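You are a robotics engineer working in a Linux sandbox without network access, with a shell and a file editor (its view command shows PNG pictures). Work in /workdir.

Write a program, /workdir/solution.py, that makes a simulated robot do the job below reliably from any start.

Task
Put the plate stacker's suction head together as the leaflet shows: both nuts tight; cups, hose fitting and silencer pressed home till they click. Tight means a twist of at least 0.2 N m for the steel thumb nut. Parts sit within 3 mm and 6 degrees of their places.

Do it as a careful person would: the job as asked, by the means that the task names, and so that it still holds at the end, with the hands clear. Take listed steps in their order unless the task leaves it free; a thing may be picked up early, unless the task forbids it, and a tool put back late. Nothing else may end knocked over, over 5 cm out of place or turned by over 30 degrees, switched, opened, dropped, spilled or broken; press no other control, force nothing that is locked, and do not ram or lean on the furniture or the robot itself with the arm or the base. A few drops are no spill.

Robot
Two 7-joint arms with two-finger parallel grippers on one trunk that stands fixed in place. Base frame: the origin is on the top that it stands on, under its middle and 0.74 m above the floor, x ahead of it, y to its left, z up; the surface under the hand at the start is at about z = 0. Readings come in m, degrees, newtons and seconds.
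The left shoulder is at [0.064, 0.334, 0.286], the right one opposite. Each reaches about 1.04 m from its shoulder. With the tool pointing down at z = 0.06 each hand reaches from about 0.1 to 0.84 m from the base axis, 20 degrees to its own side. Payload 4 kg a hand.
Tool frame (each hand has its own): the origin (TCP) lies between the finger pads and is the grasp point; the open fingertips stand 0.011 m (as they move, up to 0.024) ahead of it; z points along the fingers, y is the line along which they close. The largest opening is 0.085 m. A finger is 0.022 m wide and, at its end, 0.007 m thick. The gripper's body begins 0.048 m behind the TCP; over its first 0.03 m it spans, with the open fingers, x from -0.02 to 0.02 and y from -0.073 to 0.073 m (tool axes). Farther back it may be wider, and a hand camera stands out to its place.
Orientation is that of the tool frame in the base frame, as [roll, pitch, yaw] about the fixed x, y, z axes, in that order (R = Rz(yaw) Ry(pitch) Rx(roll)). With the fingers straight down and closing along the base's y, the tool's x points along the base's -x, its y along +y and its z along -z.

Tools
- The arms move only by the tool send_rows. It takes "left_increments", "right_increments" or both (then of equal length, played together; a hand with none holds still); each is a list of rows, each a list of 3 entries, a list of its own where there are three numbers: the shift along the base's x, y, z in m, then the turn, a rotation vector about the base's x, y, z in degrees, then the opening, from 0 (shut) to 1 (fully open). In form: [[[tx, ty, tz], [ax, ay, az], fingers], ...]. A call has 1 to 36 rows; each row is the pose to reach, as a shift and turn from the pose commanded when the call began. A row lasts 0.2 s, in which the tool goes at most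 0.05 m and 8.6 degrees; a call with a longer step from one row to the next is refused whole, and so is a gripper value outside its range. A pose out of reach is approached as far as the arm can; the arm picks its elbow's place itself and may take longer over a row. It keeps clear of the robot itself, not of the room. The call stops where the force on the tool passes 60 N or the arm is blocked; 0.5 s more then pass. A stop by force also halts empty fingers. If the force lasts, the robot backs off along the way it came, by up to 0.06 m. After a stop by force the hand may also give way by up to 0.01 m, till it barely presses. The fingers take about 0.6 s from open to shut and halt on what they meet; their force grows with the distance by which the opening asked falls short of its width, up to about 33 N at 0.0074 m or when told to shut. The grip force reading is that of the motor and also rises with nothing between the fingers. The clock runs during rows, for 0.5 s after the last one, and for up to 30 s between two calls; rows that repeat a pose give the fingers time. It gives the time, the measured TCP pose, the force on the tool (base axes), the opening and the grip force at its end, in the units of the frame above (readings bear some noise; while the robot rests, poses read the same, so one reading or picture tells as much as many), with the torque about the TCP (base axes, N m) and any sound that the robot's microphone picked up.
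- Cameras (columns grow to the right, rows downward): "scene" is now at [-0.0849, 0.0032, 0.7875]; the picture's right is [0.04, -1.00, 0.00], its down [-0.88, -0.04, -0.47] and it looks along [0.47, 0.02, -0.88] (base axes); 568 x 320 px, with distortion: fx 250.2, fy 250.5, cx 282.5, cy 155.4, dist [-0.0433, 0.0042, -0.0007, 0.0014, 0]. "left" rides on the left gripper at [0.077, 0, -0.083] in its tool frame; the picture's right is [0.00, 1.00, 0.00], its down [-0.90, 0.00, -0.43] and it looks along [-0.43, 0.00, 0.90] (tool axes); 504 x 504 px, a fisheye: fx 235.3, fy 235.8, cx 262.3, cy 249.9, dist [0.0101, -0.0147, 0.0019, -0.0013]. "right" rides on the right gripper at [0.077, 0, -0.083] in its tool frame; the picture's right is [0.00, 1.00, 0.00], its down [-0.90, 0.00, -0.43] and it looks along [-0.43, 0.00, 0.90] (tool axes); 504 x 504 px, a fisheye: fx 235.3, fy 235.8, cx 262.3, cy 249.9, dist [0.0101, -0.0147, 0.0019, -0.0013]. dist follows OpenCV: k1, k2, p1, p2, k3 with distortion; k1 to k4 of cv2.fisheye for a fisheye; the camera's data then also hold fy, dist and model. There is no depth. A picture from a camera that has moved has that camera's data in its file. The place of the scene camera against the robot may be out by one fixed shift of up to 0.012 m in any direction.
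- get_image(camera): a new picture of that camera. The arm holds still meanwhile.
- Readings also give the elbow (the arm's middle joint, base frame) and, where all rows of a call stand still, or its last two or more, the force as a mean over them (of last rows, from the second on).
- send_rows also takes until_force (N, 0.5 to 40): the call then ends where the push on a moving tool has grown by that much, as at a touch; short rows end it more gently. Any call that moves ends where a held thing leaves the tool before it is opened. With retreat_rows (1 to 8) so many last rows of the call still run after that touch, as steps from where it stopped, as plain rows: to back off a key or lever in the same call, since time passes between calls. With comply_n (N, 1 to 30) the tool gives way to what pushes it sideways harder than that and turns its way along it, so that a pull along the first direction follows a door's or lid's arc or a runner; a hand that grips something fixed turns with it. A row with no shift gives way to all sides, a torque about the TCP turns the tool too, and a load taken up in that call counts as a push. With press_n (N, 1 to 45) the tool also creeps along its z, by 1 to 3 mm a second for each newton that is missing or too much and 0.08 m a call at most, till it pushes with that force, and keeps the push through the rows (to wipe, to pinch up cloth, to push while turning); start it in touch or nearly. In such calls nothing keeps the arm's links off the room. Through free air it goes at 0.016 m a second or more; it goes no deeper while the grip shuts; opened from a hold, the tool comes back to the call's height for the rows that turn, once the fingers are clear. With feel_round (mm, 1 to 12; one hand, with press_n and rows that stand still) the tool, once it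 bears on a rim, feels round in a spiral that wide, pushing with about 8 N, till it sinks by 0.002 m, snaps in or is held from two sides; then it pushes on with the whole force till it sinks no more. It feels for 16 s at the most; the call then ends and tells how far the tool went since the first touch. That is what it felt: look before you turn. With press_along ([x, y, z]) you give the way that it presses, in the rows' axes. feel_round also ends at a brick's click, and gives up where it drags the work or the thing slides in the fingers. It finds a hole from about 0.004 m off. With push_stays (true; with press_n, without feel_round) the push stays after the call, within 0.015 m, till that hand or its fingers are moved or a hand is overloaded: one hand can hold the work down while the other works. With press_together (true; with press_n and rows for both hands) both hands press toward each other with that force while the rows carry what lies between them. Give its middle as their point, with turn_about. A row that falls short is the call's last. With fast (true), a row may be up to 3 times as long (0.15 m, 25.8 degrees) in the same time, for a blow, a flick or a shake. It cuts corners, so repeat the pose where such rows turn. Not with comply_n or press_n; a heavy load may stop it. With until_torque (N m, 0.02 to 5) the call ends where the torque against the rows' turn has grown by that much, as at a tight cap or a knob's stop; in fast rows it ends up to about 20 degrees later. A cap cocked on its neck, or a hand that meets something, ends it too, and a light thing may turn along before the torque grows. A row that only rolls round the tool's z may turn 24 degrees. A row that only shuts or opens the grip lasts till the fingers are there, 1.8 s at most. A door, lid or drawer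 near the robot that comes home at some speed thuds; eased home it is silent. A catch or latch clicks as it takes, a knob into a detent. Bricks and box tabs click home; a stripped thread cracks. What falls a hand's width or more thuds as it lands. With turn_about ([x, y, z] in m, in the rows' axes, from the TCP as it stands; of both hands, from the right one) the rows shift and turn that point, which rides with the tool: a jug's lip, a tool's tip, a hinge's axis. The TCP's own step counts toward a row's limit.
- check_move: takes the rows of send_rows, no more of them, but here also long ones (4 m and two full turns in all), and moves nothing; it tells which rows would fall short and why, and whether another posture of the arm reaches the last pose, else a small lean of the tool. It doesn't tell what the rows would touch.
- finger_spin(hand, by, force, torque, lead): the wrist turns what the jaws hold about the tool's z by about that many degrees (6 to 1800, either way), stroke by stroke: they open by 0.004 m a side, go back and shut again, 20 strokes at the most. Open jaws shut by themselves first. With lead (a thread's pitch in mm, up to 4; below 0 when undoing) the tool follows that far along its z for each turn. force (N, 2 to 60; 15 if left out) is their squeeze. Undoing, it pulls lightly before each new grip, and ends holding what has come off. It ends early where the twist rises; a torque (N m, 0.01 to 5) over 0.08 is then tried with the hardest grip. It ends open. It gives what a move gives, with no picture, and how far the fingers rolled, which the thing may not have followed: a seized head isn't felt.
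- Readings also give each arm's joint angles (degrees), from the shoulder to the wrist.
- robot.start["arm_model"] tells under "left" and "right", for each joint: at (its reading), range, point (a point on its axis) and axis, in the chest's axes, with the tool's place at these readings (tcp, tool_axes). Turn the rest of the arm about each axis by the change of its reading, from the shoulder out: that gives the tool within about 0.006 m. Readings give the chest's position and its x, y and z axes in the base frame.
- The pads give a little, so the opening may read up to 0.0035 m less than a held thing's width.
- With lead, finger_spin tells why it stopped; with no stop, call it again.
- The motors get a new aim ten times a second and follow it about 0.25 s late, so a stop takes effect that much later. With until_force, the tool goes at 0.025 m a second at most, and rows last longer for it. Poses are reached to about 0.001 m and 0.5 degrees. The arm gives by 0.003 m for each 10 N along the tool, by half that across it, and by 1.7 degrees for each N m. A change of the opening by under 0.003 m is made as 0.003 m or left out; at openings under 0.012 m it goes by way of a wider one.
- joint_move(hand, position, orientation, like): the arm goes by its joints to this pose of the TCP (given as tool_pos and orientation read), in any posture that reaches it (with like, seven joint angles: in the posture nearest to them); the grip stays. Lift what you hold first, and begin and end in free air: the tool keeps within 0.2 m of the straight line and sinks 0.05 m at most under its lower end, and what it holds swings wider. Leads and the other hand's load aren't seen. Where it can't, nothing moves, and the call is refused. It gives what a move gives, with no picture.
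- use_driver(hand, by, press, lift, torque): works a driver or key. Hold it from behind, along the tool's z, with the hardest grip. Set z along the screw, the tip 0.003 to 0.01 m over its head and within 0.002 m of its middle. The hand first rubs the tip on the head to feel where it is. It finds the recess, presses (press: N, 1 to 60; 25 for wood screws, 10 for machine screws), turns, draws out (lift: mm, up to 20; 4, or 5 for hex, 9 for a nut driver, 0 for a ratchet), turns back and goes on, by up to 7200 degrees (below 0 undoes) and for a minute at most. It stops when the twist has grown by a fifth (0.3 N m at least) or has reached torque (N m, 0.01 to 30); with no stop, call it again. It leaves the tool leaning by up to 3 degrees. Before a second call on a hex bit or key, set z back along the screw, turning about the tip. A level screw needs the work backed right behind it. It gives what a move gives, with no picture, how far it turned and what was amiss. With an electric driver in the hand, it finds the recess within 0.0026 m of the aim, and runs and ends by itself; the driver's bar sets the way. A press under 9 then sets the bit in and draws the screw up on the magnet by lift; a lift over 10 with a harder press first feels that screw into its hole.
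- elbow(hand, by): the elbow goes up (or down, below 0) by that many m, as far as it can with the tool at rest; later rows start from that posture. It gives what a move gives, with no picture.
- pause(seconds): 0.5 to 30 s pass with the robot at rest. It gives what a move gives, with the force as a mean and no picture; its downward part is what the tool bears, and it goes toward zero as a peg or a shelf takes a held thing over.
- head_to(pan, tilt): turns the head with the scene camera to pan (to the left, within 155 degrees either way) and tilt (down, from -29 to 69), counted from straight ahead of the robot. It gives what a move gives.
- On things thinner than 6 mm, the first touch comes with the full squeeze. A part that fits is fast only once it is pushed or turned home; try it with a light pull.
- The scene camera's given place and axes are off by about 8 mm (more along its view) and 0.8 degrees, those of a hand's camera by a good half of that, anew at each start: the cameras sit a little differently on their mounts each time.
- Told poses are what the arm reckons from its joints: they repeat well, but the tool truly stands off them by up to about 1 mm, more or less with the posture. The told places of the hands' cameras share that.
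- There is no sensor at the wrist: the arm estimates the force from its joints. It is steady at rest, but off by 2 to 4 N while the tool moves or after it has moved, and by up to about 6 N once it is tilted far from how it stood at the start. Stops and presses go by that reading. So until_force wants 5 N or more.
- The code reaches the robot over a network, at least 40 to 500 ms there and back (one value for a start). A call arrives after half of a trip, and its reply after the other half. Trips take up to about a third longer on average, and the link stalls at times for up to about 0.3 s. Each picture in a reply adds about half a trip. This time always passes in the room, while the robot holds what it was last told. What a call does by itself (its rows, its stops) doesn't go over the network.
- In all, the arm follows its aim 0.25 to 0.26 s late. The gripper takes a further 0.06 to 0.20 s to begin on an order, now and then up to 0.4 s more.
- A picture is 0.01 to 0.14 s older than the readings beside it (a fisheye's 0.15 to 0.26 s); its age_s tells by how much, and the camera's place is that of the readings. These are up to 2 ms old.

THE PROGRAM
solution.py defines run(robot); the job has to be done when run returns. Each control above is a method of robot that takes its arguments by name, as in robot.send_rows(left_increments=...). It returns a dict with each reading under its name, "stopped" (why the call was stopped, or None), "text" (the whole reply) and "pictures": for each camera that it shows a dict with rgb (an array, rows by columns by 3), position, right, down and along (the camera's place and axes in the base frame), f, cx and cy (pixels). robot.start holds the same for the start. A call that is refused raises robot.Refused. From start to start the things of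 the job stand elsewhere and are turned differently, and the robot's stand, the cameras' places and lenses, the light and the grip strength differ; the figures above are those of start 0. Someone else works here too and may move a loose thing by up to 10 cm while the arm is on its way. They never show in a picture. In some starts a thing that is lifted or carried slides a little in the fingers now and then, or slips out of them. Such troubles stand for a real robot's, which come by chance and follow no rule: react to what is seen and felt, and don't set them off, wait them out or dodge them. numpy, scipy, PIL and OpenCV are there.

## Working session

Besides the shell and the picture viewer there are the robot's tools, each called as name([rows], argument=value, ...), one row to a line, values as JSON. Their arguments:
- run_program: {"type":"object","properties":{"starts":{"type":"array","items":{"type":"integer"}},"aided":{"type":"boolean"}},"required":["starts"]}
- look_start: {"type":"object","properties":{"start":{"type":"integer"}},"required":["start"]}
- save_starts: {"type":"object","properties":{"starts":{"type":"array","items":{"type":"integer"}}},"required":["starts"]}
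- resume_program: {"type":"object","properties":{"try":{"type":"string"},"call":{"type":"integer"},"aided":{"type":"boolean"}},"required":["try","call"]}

Start 0 reads:
t: 0.0
left_tool_pos: [0.4591, -0.0152, 0.3823]
left_orientation: [180.0, 0.0, 179.9]
left_wrist_force: [0.0, 0.0, 0.0]
left_ft_torque: [0.0, 0.0, 0.0]
left_grip_width: 0.0851
left_finger_force: 0.0
left_joint angles: [42.1, 30.9, 3.0, 50.8, -1.6, 98.3, 140.3]
left_elbow: [0.2241, 0.1887, 0.647]
right_tool_pos: [0.4607, -0.5081, 0.3344]
right_orientation: [-179.9, 0.1, -179.9]
right_wrist_force: [0.0, 0.0, 0.0]
right_ft_torque: [0.0, 0.0, 0.0]
right_grip_width: 0.0851
right_finger_force: 0.0
right_joint angles: [6.2, 20.2, 44.3, 81.6, -14.1, 83.7, -142.1]
right_elbow: [0.2091, -0.3209, 0.679]
chest position: [0.0001, -0.0002, 0.2857]
chest axes: [[1.0, 0.0, 0.0], [0.0, 1.0, 0.0], [0.0, 0.0, 1.0]]
head pan, tilt: [2.5, 61.8]
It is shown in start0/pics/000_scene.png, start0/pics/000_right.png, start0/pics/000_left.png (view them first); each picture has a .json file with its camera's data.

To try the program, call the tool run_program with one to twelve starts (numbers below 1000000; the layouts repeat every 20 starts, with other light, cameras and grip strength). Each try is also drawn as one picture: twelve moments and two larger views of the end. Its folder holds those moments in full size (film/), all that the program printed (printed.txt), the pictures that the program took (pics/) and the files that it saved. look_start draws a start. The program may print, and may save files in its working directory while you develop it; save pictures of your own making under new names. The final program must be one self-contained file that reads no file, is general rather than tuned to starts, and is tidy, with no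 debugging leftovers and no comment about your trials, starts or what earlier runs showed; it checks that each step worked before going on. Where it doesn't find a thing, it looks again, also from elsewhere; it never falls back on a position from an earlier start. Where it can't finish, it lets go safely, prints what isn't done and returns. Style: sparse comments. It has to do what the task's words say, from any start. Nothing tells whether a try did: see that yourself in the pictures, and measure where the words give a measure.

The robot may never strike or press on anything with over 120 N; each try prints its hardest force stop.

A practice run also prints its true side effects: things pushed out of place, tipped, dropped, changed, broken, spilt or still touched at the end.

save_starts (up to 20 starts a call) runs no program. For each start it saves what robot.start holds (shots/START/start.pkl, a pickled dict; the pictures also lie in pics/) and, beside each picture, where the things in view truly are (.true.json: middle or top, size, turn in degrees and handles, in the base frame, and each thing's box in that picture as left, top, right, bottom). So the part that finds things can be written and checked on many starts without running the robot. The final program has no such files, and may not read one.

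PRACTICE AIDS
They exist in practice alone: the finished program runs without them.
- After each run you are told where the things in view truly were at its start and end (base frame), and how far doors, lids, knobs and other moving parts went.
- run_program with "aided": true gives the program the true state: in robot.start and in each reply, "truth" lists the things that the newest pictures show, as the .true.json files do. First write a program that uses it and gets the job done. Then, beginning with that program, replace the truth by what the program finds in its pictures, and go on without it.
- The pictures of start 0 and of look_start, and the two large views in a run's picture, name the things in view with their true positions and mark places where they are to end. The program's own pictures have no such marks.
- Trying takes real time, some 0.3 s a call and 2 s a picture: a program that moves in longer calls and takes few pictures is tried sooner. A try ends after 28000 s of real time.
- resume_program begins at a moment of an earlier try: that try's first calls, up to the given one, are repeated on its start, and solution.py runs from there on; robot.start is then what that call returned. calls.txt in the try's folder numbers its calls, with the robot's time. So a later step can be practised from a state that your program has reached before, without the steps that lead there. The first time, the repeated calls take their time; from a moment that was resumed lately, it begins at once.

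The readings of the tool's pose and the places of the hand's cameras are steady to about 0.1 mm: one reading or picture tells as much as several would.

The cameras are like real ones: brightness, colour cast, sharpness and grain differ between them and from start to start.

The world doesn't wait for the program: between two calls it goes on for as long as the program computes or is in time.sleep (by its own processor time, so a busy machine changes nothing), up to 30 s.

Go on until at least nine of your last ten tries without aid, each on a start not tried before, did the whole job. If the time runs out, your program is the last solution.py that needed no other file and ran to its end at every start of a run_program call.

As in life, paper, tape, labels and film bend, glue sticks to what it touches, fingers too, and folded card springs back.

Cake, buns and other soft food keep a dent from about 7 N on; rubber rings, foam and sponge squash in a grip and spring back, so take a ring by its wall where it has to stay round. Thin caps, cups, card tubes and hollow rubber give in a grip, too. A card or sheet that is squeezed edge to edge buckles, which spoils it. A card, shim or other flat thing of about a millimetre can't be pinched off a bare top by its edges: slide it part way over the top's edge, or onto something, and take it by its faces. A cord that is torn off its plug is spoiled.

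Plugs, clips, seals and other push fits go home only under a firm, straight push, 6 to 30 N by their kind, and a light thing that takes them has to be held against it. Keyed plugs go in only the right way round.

```bash
cd /workdir; ls -laR . | head -50; cat start0/pics/*.json; nproc; free -g; python3 -c "import sys, numpy, scipy, cv2, PIL; print(sys.version, numpy.__version__, scipy.__version__, cv2.__version__, PIL.__version__)"
```

```text
.:
total 16
drwxr-xr-x  4 agent agent 4096 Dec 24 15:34 .
drwxr-xr-x 22 root  root  4096 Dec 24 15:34 ..
drwxr-xr-x  2 agent agent 4096 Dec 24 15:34 pics
drwxr-xr-x  3 agent agent 4096 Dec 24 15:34 start0

./pics:
total 8
drwxr-xr-x 2 agent agent 4096 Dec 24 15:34 .
drwxr-xr-x 4 agent agent 4096 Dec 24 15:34 ..

./start0:
total 12
drwxr-xr-x 3 agent agent 4096 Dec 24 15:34 .
drwxr-xr-x 4 agent agent 4096 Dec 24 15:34 ..
drwxr-xr-x 2 agent agent 4096 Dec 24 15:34 pics

./start0/pics:
total 1024
drwxr-xr-x 2 agent agent   4096 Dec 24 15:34 .
drwxr-xr-x 3 agent agent   4096 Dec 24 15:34 ..
-rw-r--r-- 1 agent agent    273 Jan  1  1970 000_left.json
-rw-r--r-- 1 agent agent 380245 Jan  1  1970 000_left.png
-rw-r--r-- 1 agent agent    272 Jan  1  1970 000_right.json
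-rw-r--r-- 1 agent agent 348872 Jan  1  1970 000_right.png
-rw-r--r-- 1 agent agent    277 Jan  1  1970 000_scene.json
-rw-r--r-- 1 agent agent 292285 Jan  1  1970 000_scene.png
{"position": [0.3819, -0.0153, 0.4664], "right": [0.0014, 1.0, 0.0017], "down": [0.9035, -0.0019, 0.4285], "along": [0.4285, 0.0009, -0.9035], "f": 235.3, "cx": 262.3, "cy": 249.9, "fy": 235.8, "dist": [0.0101, -0.0147, 0.0019, -0.0013], "model": "fisheye", "age_s": 0.213}{"position": [0.3845, -0.509, 0.4176], "right": [-0.0004, 1.0, 0.0007], "down": [0.9027, 0.0001, 0.4303], "along": [0.4303, 0.0009, -0.9027], "f": 235.3, "cx": 262.3, "cy": 249.9, "fy": 235.8, "dist": [0.0101, -0.0147, 0.0019, -0.0013], "model": "fisheye", "age_s": 0.221}{"position": [-0.0849, 0.0032, 0.7875], "right": [0.0431, -0.9991, 0.0], "down": [-0.8806, -0.038, -0.4723], "along": [0.4718, 0.0203, -0.8815], "f": 250.2, "cx": 282.5, "cy": 155.4, "fy": 250.5, "dist": [-0.0433, 0.0042, -0.0007, 0.0014, 0], "model": "radial", "age_s": 0.022}2
               total        used        free      shared  buff/cache   available
Mem:               3           0           3           0           0           3
Swap:              0           0           0
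3.13.15 (main, Aug  5 2026, 12:25:43) [GCC 15.3.0] 2.3.5 1.16.1 4.12.0 12.3.0
```

View /workdir/start0/pics/000_scene.png

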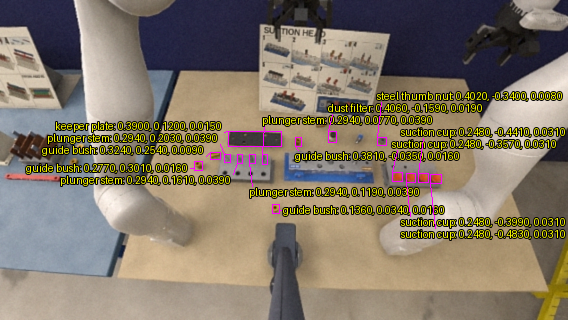

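View /workdir/start0/pics/000_right.png

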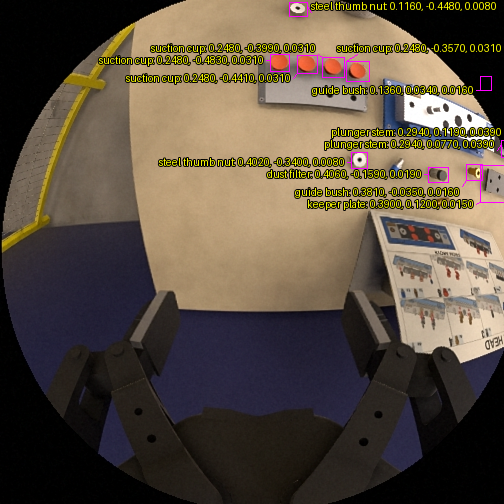

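View /workdir/start0/pics/000_left.png

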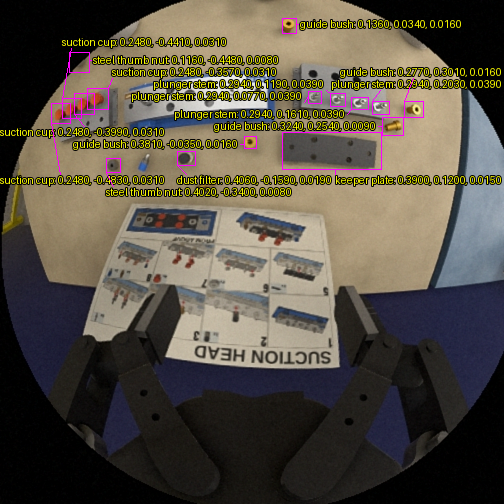

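save_starts(starts=[0,1,2,3,4,5,6,7,8,9,10,11,12,13,14,15,16,17,18,19])

```text
shots/0: start.pkl, pics/000_scene.true.json, pics/000_right.true.json, pics/000_left.true.json
shots/1: start.pkl, pics/000_scene.true.json, pics/000_right.true.json, pics/000_left.true.json
shots/2: start.pkl, pics/000_scene.true.json, pics/000_right.true.json, pics/000_left.true.json
shots/3: start.pkl, pics/000_scene.true.json, pics/000_right.true.json, pics/000_left.true.json
shots/4: start.pkl, pics/000_scene.true.json, pics/000_right.true.json, pics/000_left.true.json
shots/5: start.pkl, pics/000_scene.true.json, pics/000_right.true.json, pics/000_left.true.json
shots/6: start.pkl, pics/000_scene.true.json, pics/000_right.true.json, pics/000_left.true.json
shots/7: start.pkl, pics/000_scene.true.json, pics/000_right.true.json, pics/000_left.true.json
shots/8: start.pkl, pics/000_scene.true.json, pics/000_right.true.json, pics/000_left.true.json
shots/9: start.pkl, pics/000_scene.true.json, pics/000_right.true.json, pics/000_left.true.json
shots/10: start.pkl, pics/000_scene.true.json, pics/000_right.true.json, pics/000_left.true.json
shots/11: start.pkl, pics/000_scene.true.json, pics/000_right.true.json, pics/000_left.true.json
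shots/12: start.pkl, pics/000_scene.true.json, pics/000_right.true.json, pics/000_left.true.json
shots/13: start.pkl, pics/000_scene.true.json, pics/000_right.true.json, pics/000_left.true.json
shots/14: start.pkl, pics/000_scene.true.json, pics/000_right.true.json, pics/000_left.true.json
shots/15: start.pkl, pics/000_scene.true.json, pics/000_right.true.json, pics/000_left.true.json
shots/16: start.pkl, pics/000_scene.true.json, pics/000_right.true.json, pics/000_left.true.json
shots/17: start.pkl, pics/000_scene.true.json, pics/000_right.true.json, pics/000_left.true.json
shots/18: start.pkl, pics/000_scene.true.json, pics/000_right.true.json, pics/000_left.true.json
shots/19: start.pkl, pics/000_scene.true.json, pics/000_right.true.json, pics/000_left.true.json
```

```bash
cd /workdir; ls -la shots/0 shots/0/pics; cat shots/0/pics/000_scene.true.json; echo; cat shots/0/pics/000_left.true.json; python3 -c "
import pickle
s=pickle.load(open('shots/0/start.pkl','rb'))
for k,v in s.items():
    if k=='pictures':
        for c,p in v.items(): print(c,{a:(b.shape if hasattr(b,'shape') else b) for a,b in p.items()})
    else: print(k,':',v)
"
```

```text
shots/0:
total 2040
drwxr-xr-x  3 agent agent    4096 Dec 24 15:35 .
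drwxr-xr-x 22 agent agent    4096 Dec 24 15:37 ..
drwxr-xr-x  2 agent agent    4096 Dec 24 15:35 pics
-rw-r--r--  1 agent agent 2074416 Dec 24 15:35 start.pkl

shots/0/pics:
total 1020
drwxr-xr-x 2 agent agent   4096 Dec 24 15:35 .
drwxr-xr-x 3 agent agent   4096 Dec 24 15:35 ..
-rw-r--r-- 1 agent agent    273 Jan  1  1970 000_left.json
-rw-r--r-- 1 agent agent 375676 Jan  1  1970 000_left.png
-rw-r--r-- 1 agent agent   2778 Jan  1  1970 000_left.true.json
-rw-r--r-- 1 agent agent    272 Jan  1  1970 000_right.json
-rw-r--r-- 1 agent agent 350172 Jan  1  1970 000_right.png
-rw-r--r-- 1 agent agent   2668 Jan  1  1970 000_right.true.json
-rw-r--r-- 1 agent agent    277 Jan  1  1970 000_scene.json
-rw-r--r-- 1 agent agent 279728 Jan  1  1970 000_scene.png
-rw-r--r-- 1 agent agent   2768 Jan  1  1970 000_scene.true.json
{"time_s": 0.0, "things": [{"name": "guide bush", "centre": [0.324, 0.254, 0.009], "size": [0.022, 0.022, 0.032], "yaw": -140.0, "tilt": 83, "foot_top_z": [-0.007, 0.026], "box": [210, 152, 220, 159]}, {"name": "plunger stem", "centre": [0.294, 0.203, 0.039], "size": [0.016, 0.016, 0.065], "yaw": -90.0, "tilt": 0, "foot_top_z": [0.006, 0.071], "box": [224, 154, 230, 162]}, {"name": "guide bush", "centre": [0.381, -0.035, 0.016], "size": [0.022, 0.022, 0.032], "yaw": 134.0, "tilt": 0, "foot_top_z": [0.0, 0.032], "box": [295, 137, 301, 146]}, {"name": "plunger stem", "centre": [0.294, 0.161, 0.039], "size": [0.016, 0.016, 0.065], "yaw": -90.0, "tilt": 0, "foot_top_z": [0.006, 0.071], "box": [237, 154, 242, 163]}, {"name": "guide bush", "centre": [0.136, 0.034, 0.016], "size": [0.022, 0.022, 0.032], "yaw": 156.0, "tilt": 0, "foot_top_z": [0.0, 0.032], "box": [272, 204, 279, 213]}, {"name": "plunger stem", "centre": [0.294, 0.119, 0.039], "size": [0.016, 0.016,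 0.065], "yaw": -90.0, "tilt": 0, "foot_top_z": [0.006, 0.071], "box": [249, 154, 255, 163]}, {"name": "guide bush", "centre": [0.277, 0.301, 0.016], "size": [0.022, 0.022, 0.032], "yaw": -57.0, "tilt": 0, "foot_top_z": [0.0, 0.032], "box": [194, 161, 202, 170]}, {"name": "plunger stem", "centre": [0.294, 0.077, 0.039], "size": [0.016, 0.016, 0.065], "yaw": -90.0, "tilt": 0, "foot_top_z": [0.006, 0.071], "box": [262, 154, 267, 164]}, {"name": "dust filter", "centre": [0.406, -0.159, 0.019], "size": [0.022, 0.022, 0.038], "yaw": 51.0, "tilt": 0, "foot_top_z": [0.0, 0.038], "box": [328, 131, 336, 142]}, {"name": "keeper plate", "centre": [0.39, 0.12, 0.015], "size": [0.188, 0.056, 0.006], "yaw": -90.0, "tilt": 0, "foot_top_z": [0.012, 0.018], "box": [228, 131, 281, 146]}, {"name": "suction cup", "centre": [0.248, -0.357, 0.031], "size": [0.028, 0.028, 0.022], "yaw": -90.0, "tilt": 0, "foot_top_z": [0.02, 0.043], "box": [392, 172, 402, 181]}, {"name": "suction cup", "centre": [0.248, -0.399, 0.031], "size": [0.028, 0.028, 0.022], "yaw": -90.0, "tilt": 0, "foot_top_z": [0.02, 0.043], "box": [406, 173, 415, 182]}, {"name": "suction cup", "centre": [0.248, -0.441, 0.031], "size": [0.028, 0.028, 0.022], "yaw": -90.0, "tilt": 0, "foot_top_z": [0.02, 0.043], "box": [418, 173, 428, 182]}, {"name": "suction cup", "centre": [0.248, -0.483, 0.031], "size": [0.028, 0.028, 0.022], "yaw": -90.0, "tilt": 0, "foot_top_z": [0.02, 0.043], "box": [430, 174, 441, 183]}, {"name": "steel thumb nut", "centre": [0.116, -0.448, 0.008], "size": [0.026, 0.026, 0.015], "yaw": -152.0, "tilt": 0, "foot_top_z": [0.0, 0.015]}, {"name": "steel thumb nut", "centre": [0.402, -0.34, 0.008], "size": [0.026, 0.026, 0.015], "yaw": -108.0, "tilt": 0, "foot_top_z": [0.0, 0.015], "box": [377, 137, 386, 145]}]}
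{"time_s": 0.0, "things": [{"name": "guide bush", "centre": [0.324, 0.254, 0.009], "size": [0.022, 0.022, 0.032], "yaw": -140.0, "tilt": 83, "foot_top_z": [-0.007, 0.026], "box": [382, 117, 403, 135]}, {"name": "plunger stem", "centre": [0.294, 0.203, 0.039], "size": [0.016, 0.016, 0.065], "yaw": -90.0, "tilt": 0, "foot_top_z": [0.006, 0.071], "box": [372, 101, 389, 114]}, {"name": "guide bush", "centre": [0.381, -0.035, 0.016], "size": [0.022, 0.022, 0.032], "yaw": 134.0, "tilt": 0, "foot_top_z": [0.0, 0.032], "box": [244, 136, 256, 148]}, {"name": "plunger stem", "centre": [0.294, 0.161, 0.039], "size": [0.016, 0.016, 0.065], "yaw": -90.0, "tilt": 0, "foot_top_z": [0.006, 0.071], "box": [351, 97, 368, 109]}, {"name": "guide bush", "centre": [0.136, 0.034, 0.016], "size": [0.022, 0.022, 0.032], "yaw": 156.0, "tilt": 0, "foot_top_z": [0.0, 0.032], "box": [282, 18, 296, 33]}, {"name": "plunger stem", "centre": [0.294, 0.119, 0.039], "size": [0.016, 0.016, 0.065], "yaw": -90.0, "tilt": 0, "foot_top_z": [0.006, 0.071], "box": [330, 93, 345, 106]}, {"name": "guide bush", "centre": [0.277, 0.301, 0.016], "size": [0.022, 0.022, 0.032], "yaw": -57.0, "tilt": 0, "foot_top_z": [0.0, 0.032], "box": [404, 101, 423, 117]}, {"name": "plunger stem", "centre": [0.294, 0.077, 0.039], "size": [0.016, 0.016, 0.065], "yaw": -90.0, "tilt": 0, "foot_top_z": [0.006, 0.071], "box": [308, 91, 321, 103]}, {"name": "dust filter", "centre": [0.406, -0.159, 0.019], "size": [0.022, 0.022, 0.038], "yaw": 51.0, "tilt": 0, "foot_top_z": [0.0, 0.038], "box": [177, 151, 195, 165]}, {"name": "keeper plate", "centre": [0.39, 0.12, 0.015], "size": [0.188, 0.056, 0.006], "yaw": -90.0, "tilt": 0, "foot_top_z": [0.012, 0.018], "box": [282, 132, 381, 169]}, {"name": "suction cup", "centre": [0.248, -0.357, 0.031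], "size": [0.028, 0.028, 0.022], "yaw": -90.0, "tilt": 0, "foot_top_z": [0.02, 0.043], "box": [87, 88, 108, 109]}, {"name": "suction cup", "centre": [0.248, -0.399, 0.031], "size": [0.028, 0.028, 0.022], "yaw": -90.0, "tilt": 0, "foot_top_z": [0.02, 0.043], "box": [74, 93, 94, 114]}, {"name": "suction cup", "centre": [0.248, -0.441, 0.031], "size": [0.028, 0.028, 0.022], "yaw": -90.0, "tilt": 0, "foot_top_z": [0.02, 0.043], "box": [62, 98, 81, 118]}, {"name": "suction cup", "centre": [0.248, -0.483, 0.031], "size": [0.028, 0.028, 0.022], "yaw": -90.0, "tilt": 0, "foot_top_z": [0.02, 0.043], "box": [51, 103, 70, 123]}, {"name": "steel thumb nut", "centre": [0.116, -0.448, 0.008], "size": [0.026, 0.026, 0.015], "yaw": -152.0, "tilt": 0, "foot_top_z": [0.0, 0.015], "box": [69, 52, 89, 72]}, {"name": "steel thumb nut", "centre": [0.402, -0.34, 0.008], "size": [0.026, 0.026, 0.015], "yaw": -108.0, "tilt": 0, "foot_top_z": [0.0, 0.015], "box": [106, 158, 120, 172]}]}stopped : None
text : t: 0.0
left_tool_pos: [0.4591, -0.0152, 0.3823]
left_orientation: [180.0, 0.0, 179.9]
left_wrist_force: [0.0, 0.0, 0.0]
left_ft_torque: [0.0, 0.0, 0.0]
left_grip_width: 0.0851
left_finger_force: 0.0
left_joint angles: [42.1, 30.9, 3.0, 50.8, -1.6, 98.3, 140.3]
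left_elbow: [0.2241, 0.1887, 0.647]
right_tool_pos: [0.4607, -0.5081, 0.3344]
right_orientation: [-179.9, 0.1, -179.9]
right_wrist_force: [0.0, 0.0, 0.0]
right_ft_torque: [0.0, 0.0, 0.0]
right_grip_width: 0.0851
right_finger_force: 0.0
right_joint angles: [6.2, 20.2, 44.3, 81.6, -14.1, 83.7, -142.1]
right_elbow: [0.2091, -0.3209, 0.679]
chest position: [0.0001, -0.0002, 0.2857]
chest axes: [[1.0, 0.0, 0.0], [0.0, 1.0, 0.0], [0.0, 0.0, 1.0]]
head pan, tilt: [2.5, 61.8]
t : 0.0
left_tool_pos : [0.4591, -0.0152, 0.3823]
left_orientation : [180.0, 0.0, 179.9]
left_wrist_force : [0.0, 0.0, 0.0]
left_ft_torque : [0.0, 0.0, 0.0]
left_grip_width : 0.0851
left_finger_force : 0.0
left_joint angles : [42.1, 30.9, 3.0, 50.8, -1.6, 98.3, 140.3]
left_elbow : [0.2241, 0.1887, 0.647]
right_tool_pos : [0.4607, -0.5081, 0.3344]
right_orientation : [-179.9, 0.1, -179.9]
right_wrist_force : [0.0, 0.0, 0.0]
right_ft_torque : [0.0, 0.0, 0.0]
right_grip_width : 0.0851
right_finger_force : 0.0
right_joint angles : [6.2, 20.2, 44.3, 81.6, -14.1, 83.7, -142.1]
right_elbow : [0.2091, -0.3209, 0.679]
chest position : [0.0001, -0.0002, 0.2857]
chest axes : [[1.0, 0.0, 0.0], [0.0, 1.0, 0.0], [0.0, 0.0, 1.0]]
head pan, tilt : [2.5, 61.8]
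scene {'position': (3,), 'right': (3,), 'down': (3,), 'along': (3,), 'f': 250.2, 'cx': 282.5, 'cy': 155.4, 'fy': 250.5, 'dist': (5,), 'model': 'radial', 'age_s': 0.022, 'rgb': (320, 568, 3)}
right {'position': (3,), 'right': (3,), 'down': (3,), 'along': (3,), 'f': 235.3, 'cx': 262.3, 'cy': 249.9, 'fy': 235.8, 'dist': (4,), 'model': 'fisheye', 'age_s': 0.221, 'rgb': (504, 504, 3)}
left {'position': (3,), 'right': (3,), 'down': (3,), 'along': (3,), 'f': 235.3, 'cx': 262.3, 'cy': 249.9, 'fy': 235.8, 'dist': (4,), 'model': 'fisheye', 'age_s': 0.213, 'rgb': (504, 504, 3)}
arm_model : {'left': {'at': [42.07, 30.92, 3.01, 50.82, -1.6, 98.3, 140.34], 'range': [[-175.0, 175.0], [-126.0, 126.0], [-175.0, 175.0], [2.0, 145.0], [-175.0, 175.0], [-117.0, 117.0], [-175.0, 175.0]], 'point': [[0.06, 0.33, -0.1283], [0.0636, 0.334, 0.0], [0.1481, 0.2663, 0.1805], [0.2243, 0.189, 0.3608], [0.3789, 0.0523, 0.3908], [0.4594, -0.0148, 0.4061], [0.4592, -0.0151, 0.2386]], 'axis': [[0.0, 0.0, -1.0], [0.67, 0.7424, 0.0], [0.3814, -0.3442, 0.8579], [0.6357, 0.7715, 0.0269], [0.7612, -0.6322, 0.1444], [0.639, 0.7692, -0.0007], [-0.0005, -0.0005, -1.0]], 'slides': [False, False, False, False, False, False, False], 'tcp': [0.4592, -0.0151, 0.0966], 'tool_axes': [[-1.0, 0.001, 0.0005], [0.001, 1.0, -0.0005], [-0.0005, -0.0005, -1.0]]}, 'right': {'at': [6.16, 20.22, 44.32, 81.58, -14.06, 83.73, -142.07], 'range': [[-175.0, 175.0], [-126.0, 126.0], [-175.0, 175.0], [2.0, 145.0], [-175.0, 175.0], [-117.0, 117.0], [-175.0, 175.0]], 'point': [[0.06, -0.33, -0.1283], [0.0606, -0.3353, 0.0], [0.1335, -0.3339, 0.1975], [0.2095, -0.3211, 0.3933], [0.3767, -0.4433, 0.3695], [0.46, -0.5079, 0.3581], [0.4604, -0.5079, 0.1907]], 'axis': [[0.0, 0.0, 1.0], [-0.1073, 0.9942, 0.0], [-0.3436, -0.0371, -0.9384], [0.575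, 0.7817, -0.2414], [-0.7848, 0.6104, 0.1072], [0.614, 0.7893, 0.0001], [-0.0017, 0.0012, 1.0]], 'slides': [False, False, False, False, False, False, False], 'tcp': [0.4606, -0.5081, 0.0486], 'tool_axes': [[-1.0, -0.0009, -0.0017], [-0.0009, 1.0, -0.0012], [0.0017, -0.0012, -1.0]]}}
```

```bash
cd /workdir; python3 -c "
import json,glob
for s in range(20):
    seen={}
    for c in ['scene','left','right']:
        for t in json.load(open(f'shots/{s}/pics/000_{c}.true.json'))['things']:
            seen[(t['name'],tuple(t['centre']))]=t
    print('---',s)
    for k,t in sorted(seen.items()):
        print('  ',t['name'],t['centre'],t['size'],t['yaw'],t['tilt'],t['foot_top_z'], {a:b for a,b in t.items() if a not in('name','centre','size','yaw','tilt','foot_top_z','box')} or '')
" | head -150
python3 -c "
from PIL import Image
W,H=568,320
for k in range(2):
    im=Image.new('RGB',(W*3,H*4))
    for i in range(10):
        im.paste(Image.open(f'shots/{k*10+i}/pics/000_scene.png'),((i%3)*W,(i//3)*H))
    im.save(f'pics/scenes{k}.png')
"
```

```text
--- 0
   dust filter [0.406, -0.159, 0.019] [0.022, 0.022, 0.038] 51.0 0 [0.0, 0.038] 
   guide bush [0.136, 0.034, 0.016] [0.022, 0.022, 0.032] 156.0 0 [0.0, 0.032] 
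   guide bush [0.277, 0.301, 0.016] [0.022, 0.022, 0.032] -57.0 0 [0.0, 0.032] 
   guide bush [0.324, 0.254, 0.009] [0.022, 0.022, 0.032] -140.0 83 [-0.007, 0.026] 
   guide bush [0.381, -0.035, 0.016] [0.022, 0.022, 0.032] 134.0 0 [0.0, 0.032] 
   keeper plate [0.39, 0.12, 0.015] [0.188, 0.056, 0.006] -90.0 0 [0.012, 0.018] 
   plunger stem [0.294, 0.077, 0.039] [0.016, 0.016, 0.065] -90.0 0 [0.006, 0.071] 
   plunger stem [0.294, 0.119, 0.039] [0.016, 0.016, 0.065] -90.0 0 [0.006, 0.071] 
   plunger stem [0.294, 0.161, 0.039] [0.016, 0.016, 0.065] -90.0 0 [0.006, 0.071] 
   plunger stem [0.294, 0.203, 0.039] [0.016, 0.016, 0.065] -90.0 0 [0.006, 0.071] 
   steel thumb nut [0.116, -0.448, 0.008] [0.026, 0.026, 0.015] -152.0 0 [0.0, 0.015] 
   steel thumb nut [0.402, -0.34, 0.008] [0.026, 0.026, 0.015] -108.0 0 [0.0, 0.015] 
   suction cup [0.248, -0.483, 0.031] [0.028, 0.028, 0.022] -90.0 0 [0.02, 0.043] 
   suction cup [0.248, -0.441, 0.031] [0.028, 0.028, 0.022] -90.0 0 [0.02, 0.043] 
   suction cup [0.248, -0.399, 0.031] [0.028, 0.028, 0.022] -90.0 0 [0.02, 0.043] 
   suction cup [0.248, -0.357, 0.031] [0.028, 0.028, 0.022] -90.0 0 [0.02, 0.043] 
--- 1
   dust filter [0.471, -0.493, 0.019] [0.022, 0.022, 0.038] -94.0 0 [0.0, 0.038] 
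   guide bush [0.112, 0.015, 0.016] [0.022, 0.022, 0.032] -148.0 0 [0.0, 0.032] 
   guide bush [0.166, -0.242, 0.016] [0.022, 0.022, 0.032] 144.0 0 [0.0, 0.032] 
   guide bush [0.248, 0.175, 0.016] [0.022, 0.022, 0.032] -37.0 0 [0.0, 0.032] 
   guide bush [0.387, -0.179, 0.016] [0.022, 0.022, 0.032] -23.0 0 [0.0, 0.032] 
   keeper plate [0.39, 0.02, 0.015] [0.188, 0.056, 0.006] -90.0 0 [0.012, 0.018] 
   plunger stem [0.294, -0.023, 0.039] [0.016, 0.016, 0.065] -90.0 0 [0.006, 0.071] 
   plunger stem [0.294, 0.019, 0.039] [0.016, 0.016, 0.065] -90.0 0 [0.006, 0.071] 
   plunger stem [0.294, 0.061, 0.039] [0.016, 0.016, 0.065] -90.0 0 [0.006, 0.071] 
   plunger stem [0.294, 0.103, 0.039] [0.016, 0.016, 0.065] -90.0 0 [0.006, 0.071] 
   steel thumb nut [0.276, -0.666, 0.008] [0.026, 0.026, 0.015] 83.0 0 [0.0, 0.015] 
   steel thumb nut [0.484, -0.419, 0.008] [0.026, 0.026, 0.015] -74.0 0 [0.0, 0.015] 
   suction cup [0.248, -0.583, 0.031] [0.028, 0.028, 0.022] -90.0 0 [0.02, 0.043] 
   suction cup [0.248, -0.541, 0.031] [0.028, 0.028, 0.022] -90.0 0 [0.02, 0.043] 
   suction cup [0.248, -0.499, 0.031] [0.028, 0.028, 0.022] -90.0 0 [0.02, 0.043] 
   suction cup [0.26, -0.455, 0.031] [0.028, 0.028, 0.022] -96.0 0 [0.02, 0.043] 
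--- 2
   dust filter [0.144, -0.224, 0.019] [0.022, 0.022, 0.038] 153.0 0 [0.0, 0.038] 
   guide bush [0.072, 0.227, 0.016] [0.022, 0.022, 0.032] 50.0 0 [0.0, 0.032] 
   guide bush [0.181, 0.236, 0.016] [0.022, 0.022, 0.032] 77.0 0 [0.0, 0.032] 
   guide bush [0.337, 0.045, 0.024] [0.022, 0.022, 0.032] -88.0 0 [0.008, 0.04] 
   guide bush [0.381, 0.147, 0.016] [0.022, 0.022, 0.032] -7.0 0 [0.0, 0.032] 
   keeper plate [0.39, 0.32, 0.015] [0.188, 0.056, 0.006] -90.0 0 [0.012, 0.018] 
   plunger stem [0.294, 0.277, 0.039] [0.016, 0.016, 0.065] -90.0 0 [0.006, 0.071] 
   plunger stem [0.294, 0.319, 0.039] [0.016, 0.016, 0.065] -90.0 0 [0.006, 0.071] 
   plunger stem [0.294, 0.361, 0.039] [0.016, 0.016, 0.065] -90.0 0 [0.006, 0.071] 
   plunger stem [0.294, 0.403, 0.039] [0.016, 0.016, 0.065] -90.0 0 [0.006, 0.071] 
   steel thumb nut [0.09, -0.234, 0.008] [0.026, 0.026, 0.015] 47.0 0 [0.0, 0.015] 
   steel thumb nut [0.444, -0.254, 0.008] [0.026, 0.026, 0.015] -159.0 0 [0.0, 0.015] 
   suction cup [0.248, -0.241, 0.031] [0.028, 0.028, 0.022] -90.0 0 [0.02, 0.043] 
   suction cup [0.248, -0.199, 0.031] [0.028, 0.028, 0.022] -90.0 0 [0.02, 0.043] 
   suction cup [0.248, -0.157, 0.031] [0.028, 0.028, 0.022] -90.0 0 [0.02, 0.043] 
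   suction cup [0.264, -0.284, 0.031] [0.028, 0.028, 0.022] -91.0 0 [0.02, 0.043] 
--- 3
   dust filter [0.167, -0.196, 0.019] [0.022, 0.022, 0.038] 36.0 0 [0.0, 0.038] 
   guide bush [0.153, 0.022, 0.016] [0.022, 0.022, 0.032] -80.0 0 [0.0, 0.032] 
   guide bush [0.168, -0.078, 0.016] [0.022, 0.022, 0.032] 171.0 0 [0.0, 0.032] 
   guide bush [0.337, -0.016, 0.024] [0.022, 0.022, 0.032] 82.0 0 [0.008, 0.04] 
   guide bush [0.433, -0.036, 0.016] [0.022, 0.022, 0.032] 55.0 0 [0.0, 0.032] 
   keeper plate [0.39, 0.12, 0.015] [0.188, 0.056, 0.006] -90.0 0 [0.012, 0.018] 
   plunger stem [0.294, 0.077, 0.039] [0.016, 0.016, 0.065] -90.0 0 [0.006, 0.071] 
   plunger stem [0.294, 0.119, 0.039] [0.016, 0.016, 0.065] -90.0 0 [0.006, 0.071] 
   plunger stem [0.294, 0.161, 0.039] [0.016, 0.016, 0.065] -90.0 0 [0.006, 0.071] 
   plunger stem [0.294, 0.203, 0.039] [0.016, 0.016, 0.065] -90.0 0 [0.006, 0.071] 
   steel thumb nut [0.36, -0.405, 0.008] [0.026, 0.026, 0.015] 124.0 0 [0.0, 0.015] 
   steel thumb nut [0.462, -0.103, 0.008] [0.026, 0.026, 0.015] 102.0 0 [0.0, 0.015] 
   suction cup [0.248, -0.483, 0.031] [0.028, 0.028, 0.022] -90.0 0 [0.02, 0.043] 
   suction cup [0.248, -0.441, 0.031] [0.028, 0.028, 0.022] -90.0 0 [0.02, 0.043] 
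   suction cup [0.248, -0.399, 0.031] [0.028, 0.028, 0.022] -90.0 0 [0.02, 0.043] 
   suction cup [0.248, -0.357, 0.031] [0.028, 0.028, 0.022] -90.0 0 [0.02, 0.043] 
--- 4
   dust filter [0.356, -0.125, 0.019] [0.022, 0.022, 0.038] 102.0 0 [0.0, 0.038] 
   guide bush [0.174, 0.126, 0.016] [0.022, 0.022, 0.032] -122.0 0 [0.0, 0.032] 
   guide bush [0.303, 0.217, 0.013] [0.022, 0.022, 0.032] -135.0 60 [-0.007, 0.034] 
   guide bush [0.39, 0.161, 0.016] [0.022, 0.022, 0.032] 34.0 0 [0.0, 0.032] 
   guide bush [0.39, 0.485, 0.016] [0.022, 0.022, 0.032] -122.0 0 [0.0, 0.032] 
   keeper plate [0.39, 0.32, 0.015] [0.188, 0.056, 0.006] -90.0 0 [0.012, 0.018] 
   plunger stem [0.294, 0.277, 0.039] [0.016, 0.016, 0.065] -90.0 0 [0.006, 0.071] 
   plunger stem [0.294, 0.319, 0.039] [0.016, 0.016, 0.065] -90.0 0 [0.006, 0.071] 
   plunger stem [0.294, 0.361, 0.039] [0.016, 0.016, 0.065] -90.0 0 [0.006, 0.071] 
   plunger stem [0.294, 0.403, 0.039] [0.016, 0.016, 0.065] -90.0 0 [0.006, 0.071] 
   steel thumb nut [0.184, -0.004, 0.008] [0.026, 0.026, 0.015] -33.0 0 [0.0, 0.015] 
   steel thumb nut [0.497, -0.232, 0.008] [0.026, 0.026, 0.015] -168.0 0 [0.0, 0.015] 
   suction cup [0.248, -0.283, 0.031] [0.028, 0.028, 0.022] -90.0 0 [0.02, 0.043] 
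   suction cup [0.248, -0.241, 0.031] [0.028, 0.028, 0.022] -90.0 0 [0.02, 0.043] 
   suction cup [0.248, -0.199, 0.031] [0.028, 0.028, 0.022] -90.0 0 [0.02, 0.043] 
   suction cup [0.248, -0.157, 0.031] [0.028, 0.028, 0.022] -90.0 0 [0.02, 0.043] 
--- 5
   dust filter [0.482, -0.187, 0.019] [0.022, 0.022, 0.038] 21.0 0 [0.0, 0.038] 
   guide bush [0.189, 0.161, 0.016] [0.022, 0.022, 0.032] -175.0 0 [0.0, 0.032] 
   guide bush [0.332, 0.464, 0.016] [0.022, 0.022, 0.032] 125.0 0 [0.0, 0.032] 
   guide bush [0.373, 0.122, 0.016] [0.022, 0.022, 0.032] -31.0 0 [0.0, 0.032] 
   guide bush [0.379, 0.191, 0.016] [0.022, 0.022, 0.032] 37.0 0 [0.0, 0.032] 
   keeper plate [0.39, 0.32, 0.015] [0.188, 0.056, 0.006] -90.0 0 [0.012, 0.018] 
   plunger stem [0.294, 0.277, 0.039] [0.016, 0.016, 0.065] -90.0 0 [0.006, 0.071] 
   plunger stem [0.294, 0.319, 0.039] [0.016, 0.016, 0.065] -90.0 0 [0.006, 0.071] 
   plunger stem [0.294, 0.361, 0.039] [0.016, 0.016, 0.065] -90.0 0 [0.006, 0.071] 
   plunger stem [0.294, 0.403, 0.039] [0.016, 0.016, 0.065] -90.0 0 [0.006, 0.071] 
   steel thumb nut [0.406, -0.027, 0.008] [0.026, 0.026, 0.015] -64.0 0 [0.0, 0.015] 
   steel thumb nut [0.478, 0.073, 0.008] [0.026, 0.026, 0.015] -40.0 0 [0.0, 0.015] 
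   suction cup [0.248, -0.283, 0.031] [0.028, 0.028, 0.022] -90.0 0 [0.02, 0.043] 
   suction cup [0.248, -0.241, 0.031] [0.028, 0.028, 0.022] -90.0 0 [0.02, 0.043] 
   suction cup [0.248, -0.199, 0.031] [0.028, 0.028, 0.022] -90.0 0 [0.02, 0.043] 
   suction cup [0.248, -0.157, 0.031] [0.028, 0.028, 0.022] -90.0 0 [0.02, 0.043] 
--- 6
   dust filter [0.358, -0.248, 0.019] [0.022, 0.022, 0.038] -53.0 0 [0.0, 0.038] 
   guide bush [0.093, 0.013, 0.016] [0.022, 0.022, 0.032] 117.0 0 [0.0, 0.032] 
   guide bush [0.118, 0.25, 0.016] [0.022, 0.022, 0.032] 117.0 0 [0.0, 0.032] 
   guide bush [0.283, 0.258, 0.016] [0.022, 0.022, 0.032] -139.0 0 [0.0, 0.032] 
   guide bush [0.435, 0.202, 0.016] [0.022, 0.022, 0.032] 124.0 0 [0.0, 0.032] 
   keeper plate [0.34, 0.27, 0.015] [0.188, 0.056, 0.006] -90.0 0 [0.012, 0.018] 
   plunger stem [0.244, 0.227, 0.039] [0.016, 0.016, 0.065] -90.0 0 [0.006, 0.071] 
   plunger stem [0.244, 0.269, 0.039] [0.016, 0.016, 0.065] -90.0 0 [0.006, 0.071] 
   plunger stem [0.244, 0.311, 0.039] [0.016, 0.016, 0.065] -90.0 0 [0.006, 0.071] 
   plunger stem [0.244, 0.353, 0.039] [0.016, 0.016, 0.065] -90.0 0 [0.006, 0.071] 
   steel thumb nut [0.147, -0.386, 0.008] [0.026, 0.026, 0.015] 85.0 0 [0.0, 0.015] 
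   steel thumb nut [0.381, -0.079, 0.008] [0.026, 0.026, 0.015] 139.0 0 [0.0, 0.015] 
   suction cup [0.198, -0.333, 0.031] [0.028, 0.028, 0.022] -90.0 0 [0.02, 0.043] 
   suction cup [0.198, -0.291, 0.031] [0.028, 0.028, 0.022] -90.0 0 [0.02, 0.043] 
   suction cup [0.198, -0.249, 0.031] [0.028, 0.028, 0.022] -90.0 0 [0.02, 0.043] 
   suction cup [0.198, -0.207, 0.031] [0.028, 0.028, 0.022] -90.0 0 [0.02, 0.043] 
--- 7
   dust filter [0.324, -0.168, 0.019] [0.022, 0.022, 0.038] 149.0 0 [0.0, 0.038] 
   guide bush [-0.005, -0.084, 0.016] [0.022, 0.022, 0.032] 87.0 0 [0.0, 0.032] 
   guide bush [0.054, -0.195, 0.016] [0.022, 0.022, 0.032] -111.0 0 [0.0, 0.032] 
   guide bush [0.12, -0.14, 0.009] [0.022, 0.022, 0.032] 109.0 83 [-0.007, 0.026] 
   guide bush [0.141, -0.219, 0.024] [0.022, 0.022, 0.032] -82.0 0 [0.008, 0.04] 
   keeper plate [0.29, 0.02, 0.015] [0.188, 0.056, 0.006] -90.0 0 [0.012, 0.018] 
   plunger stem [0.194, -0.023, 0.039] [0.016, 0.016, 0.065] -90.0 0 [0.006, 0.071] 
   plunger stem [0.194, 0.019, 0.039] [0.016, 0.016, 0.065] -90.0 0 [0.006, 0.071] 
   plunger stem [0.194, 0.061, 0.039] [0.016, 0.016, 0.065] -90.0 0 [0.006, 0.071] 
   plunger stem [0.194, 0.103, 0.039] [0.016, 0.016, 0.065] -90.0 0 [0.006, 0.071] 
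   steel thumb nut [-0.009, -0.229, 0.008] [0.026, 0.026, 0.015] 27.0 0 [0.0, 0.015] 
   steel thumb nut [0.059, -0.588, 0.008] [0.026, 0.026, 0.015] -114.0 0 [0.0, 0.015] 
   suction cup [0.148, -0.541, 0.031] [0.028, 0.028, 0.022] -90.0 0 [0.02, 0.043] 
   suction cup [0.148, -0.499, 0.031] [0.028, 0.028, 0.022] -90.0 0 [0.02, 0.043] 
   suction cup [0.162, -0.586, 0.031] [0.028, 0.028, 0.022] -86.0 0 [0.02, 0.043] 
   suction cup [0.166, -0.455, 0.031] [0.028, 0.028, 0.022] -92.0 0 [0.02, 0.043] 
--- 8
   dust filter [0.331, -0.102, 0.019] [0.022, 0.022, 0.038] 153.0 0 [0.0, 0.038] 
   guide bush [0.039, 0.211, 0.016] [0.022, 0.022, 0.032] 52.0 0 [0.0, 0.032] 
   guide bush [0.13, 0.043, 0.016] [0.022, 0.022, 0.032] 36.0 0 [0.0, 0.032] 
   guide bush [0.32, 0.058, 0.016] [0.022, 0.022, 0.032] -145.0 0 [0.0, 0.032] 
   guide bush [0.371, 0.088, 0.016] [0.022, 0.022, 0.032] 144.0 0 [0.0, 0.032] 
   keeper plate [0.34, 0.27, 0.015] [0.188, 0.056, 0.006] -90.0 0 [0.012, 0.018] 
   plunger stem [0.244, 0.227, 0.039] [0.016, 0.016, 0.065] -90.0 0 [0.006, 0.071] 
   plunger stem [0.244, 0.269, 0.039] [0.016, 0.016, 0.065] -90.0 0 [0.006, 0.071] 
   plunger stem [0.244, 0.311, 0.039] [0.016, 0.016, 0.065] -90.0 0 [0.006, 0.071] 
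   plunger stem [0.244, 0.353, 0.039] [0.016, 0.016, 0.065] -90.0 0 [0.006, 0.071] 
   steel thumb nut [0.317, -0.266, 0.008] [0.026, 0.026, 0.015] -156.0 0 [0.0, 0.015] 
   steel thumb nut [0.479, -0.347, 0.008] [0.026, 0.026, 0.015] -76.0 0 [0.0, 0.015] 
   suction cup [0.198, -0.333, 0.031] [0.028, 0.028, 0.022] -90.0 0 [0.02, 0.043] Exception ignored on flushing sys.stdout:
BrokenPipeError: [Errno 32] Broken pipe
```

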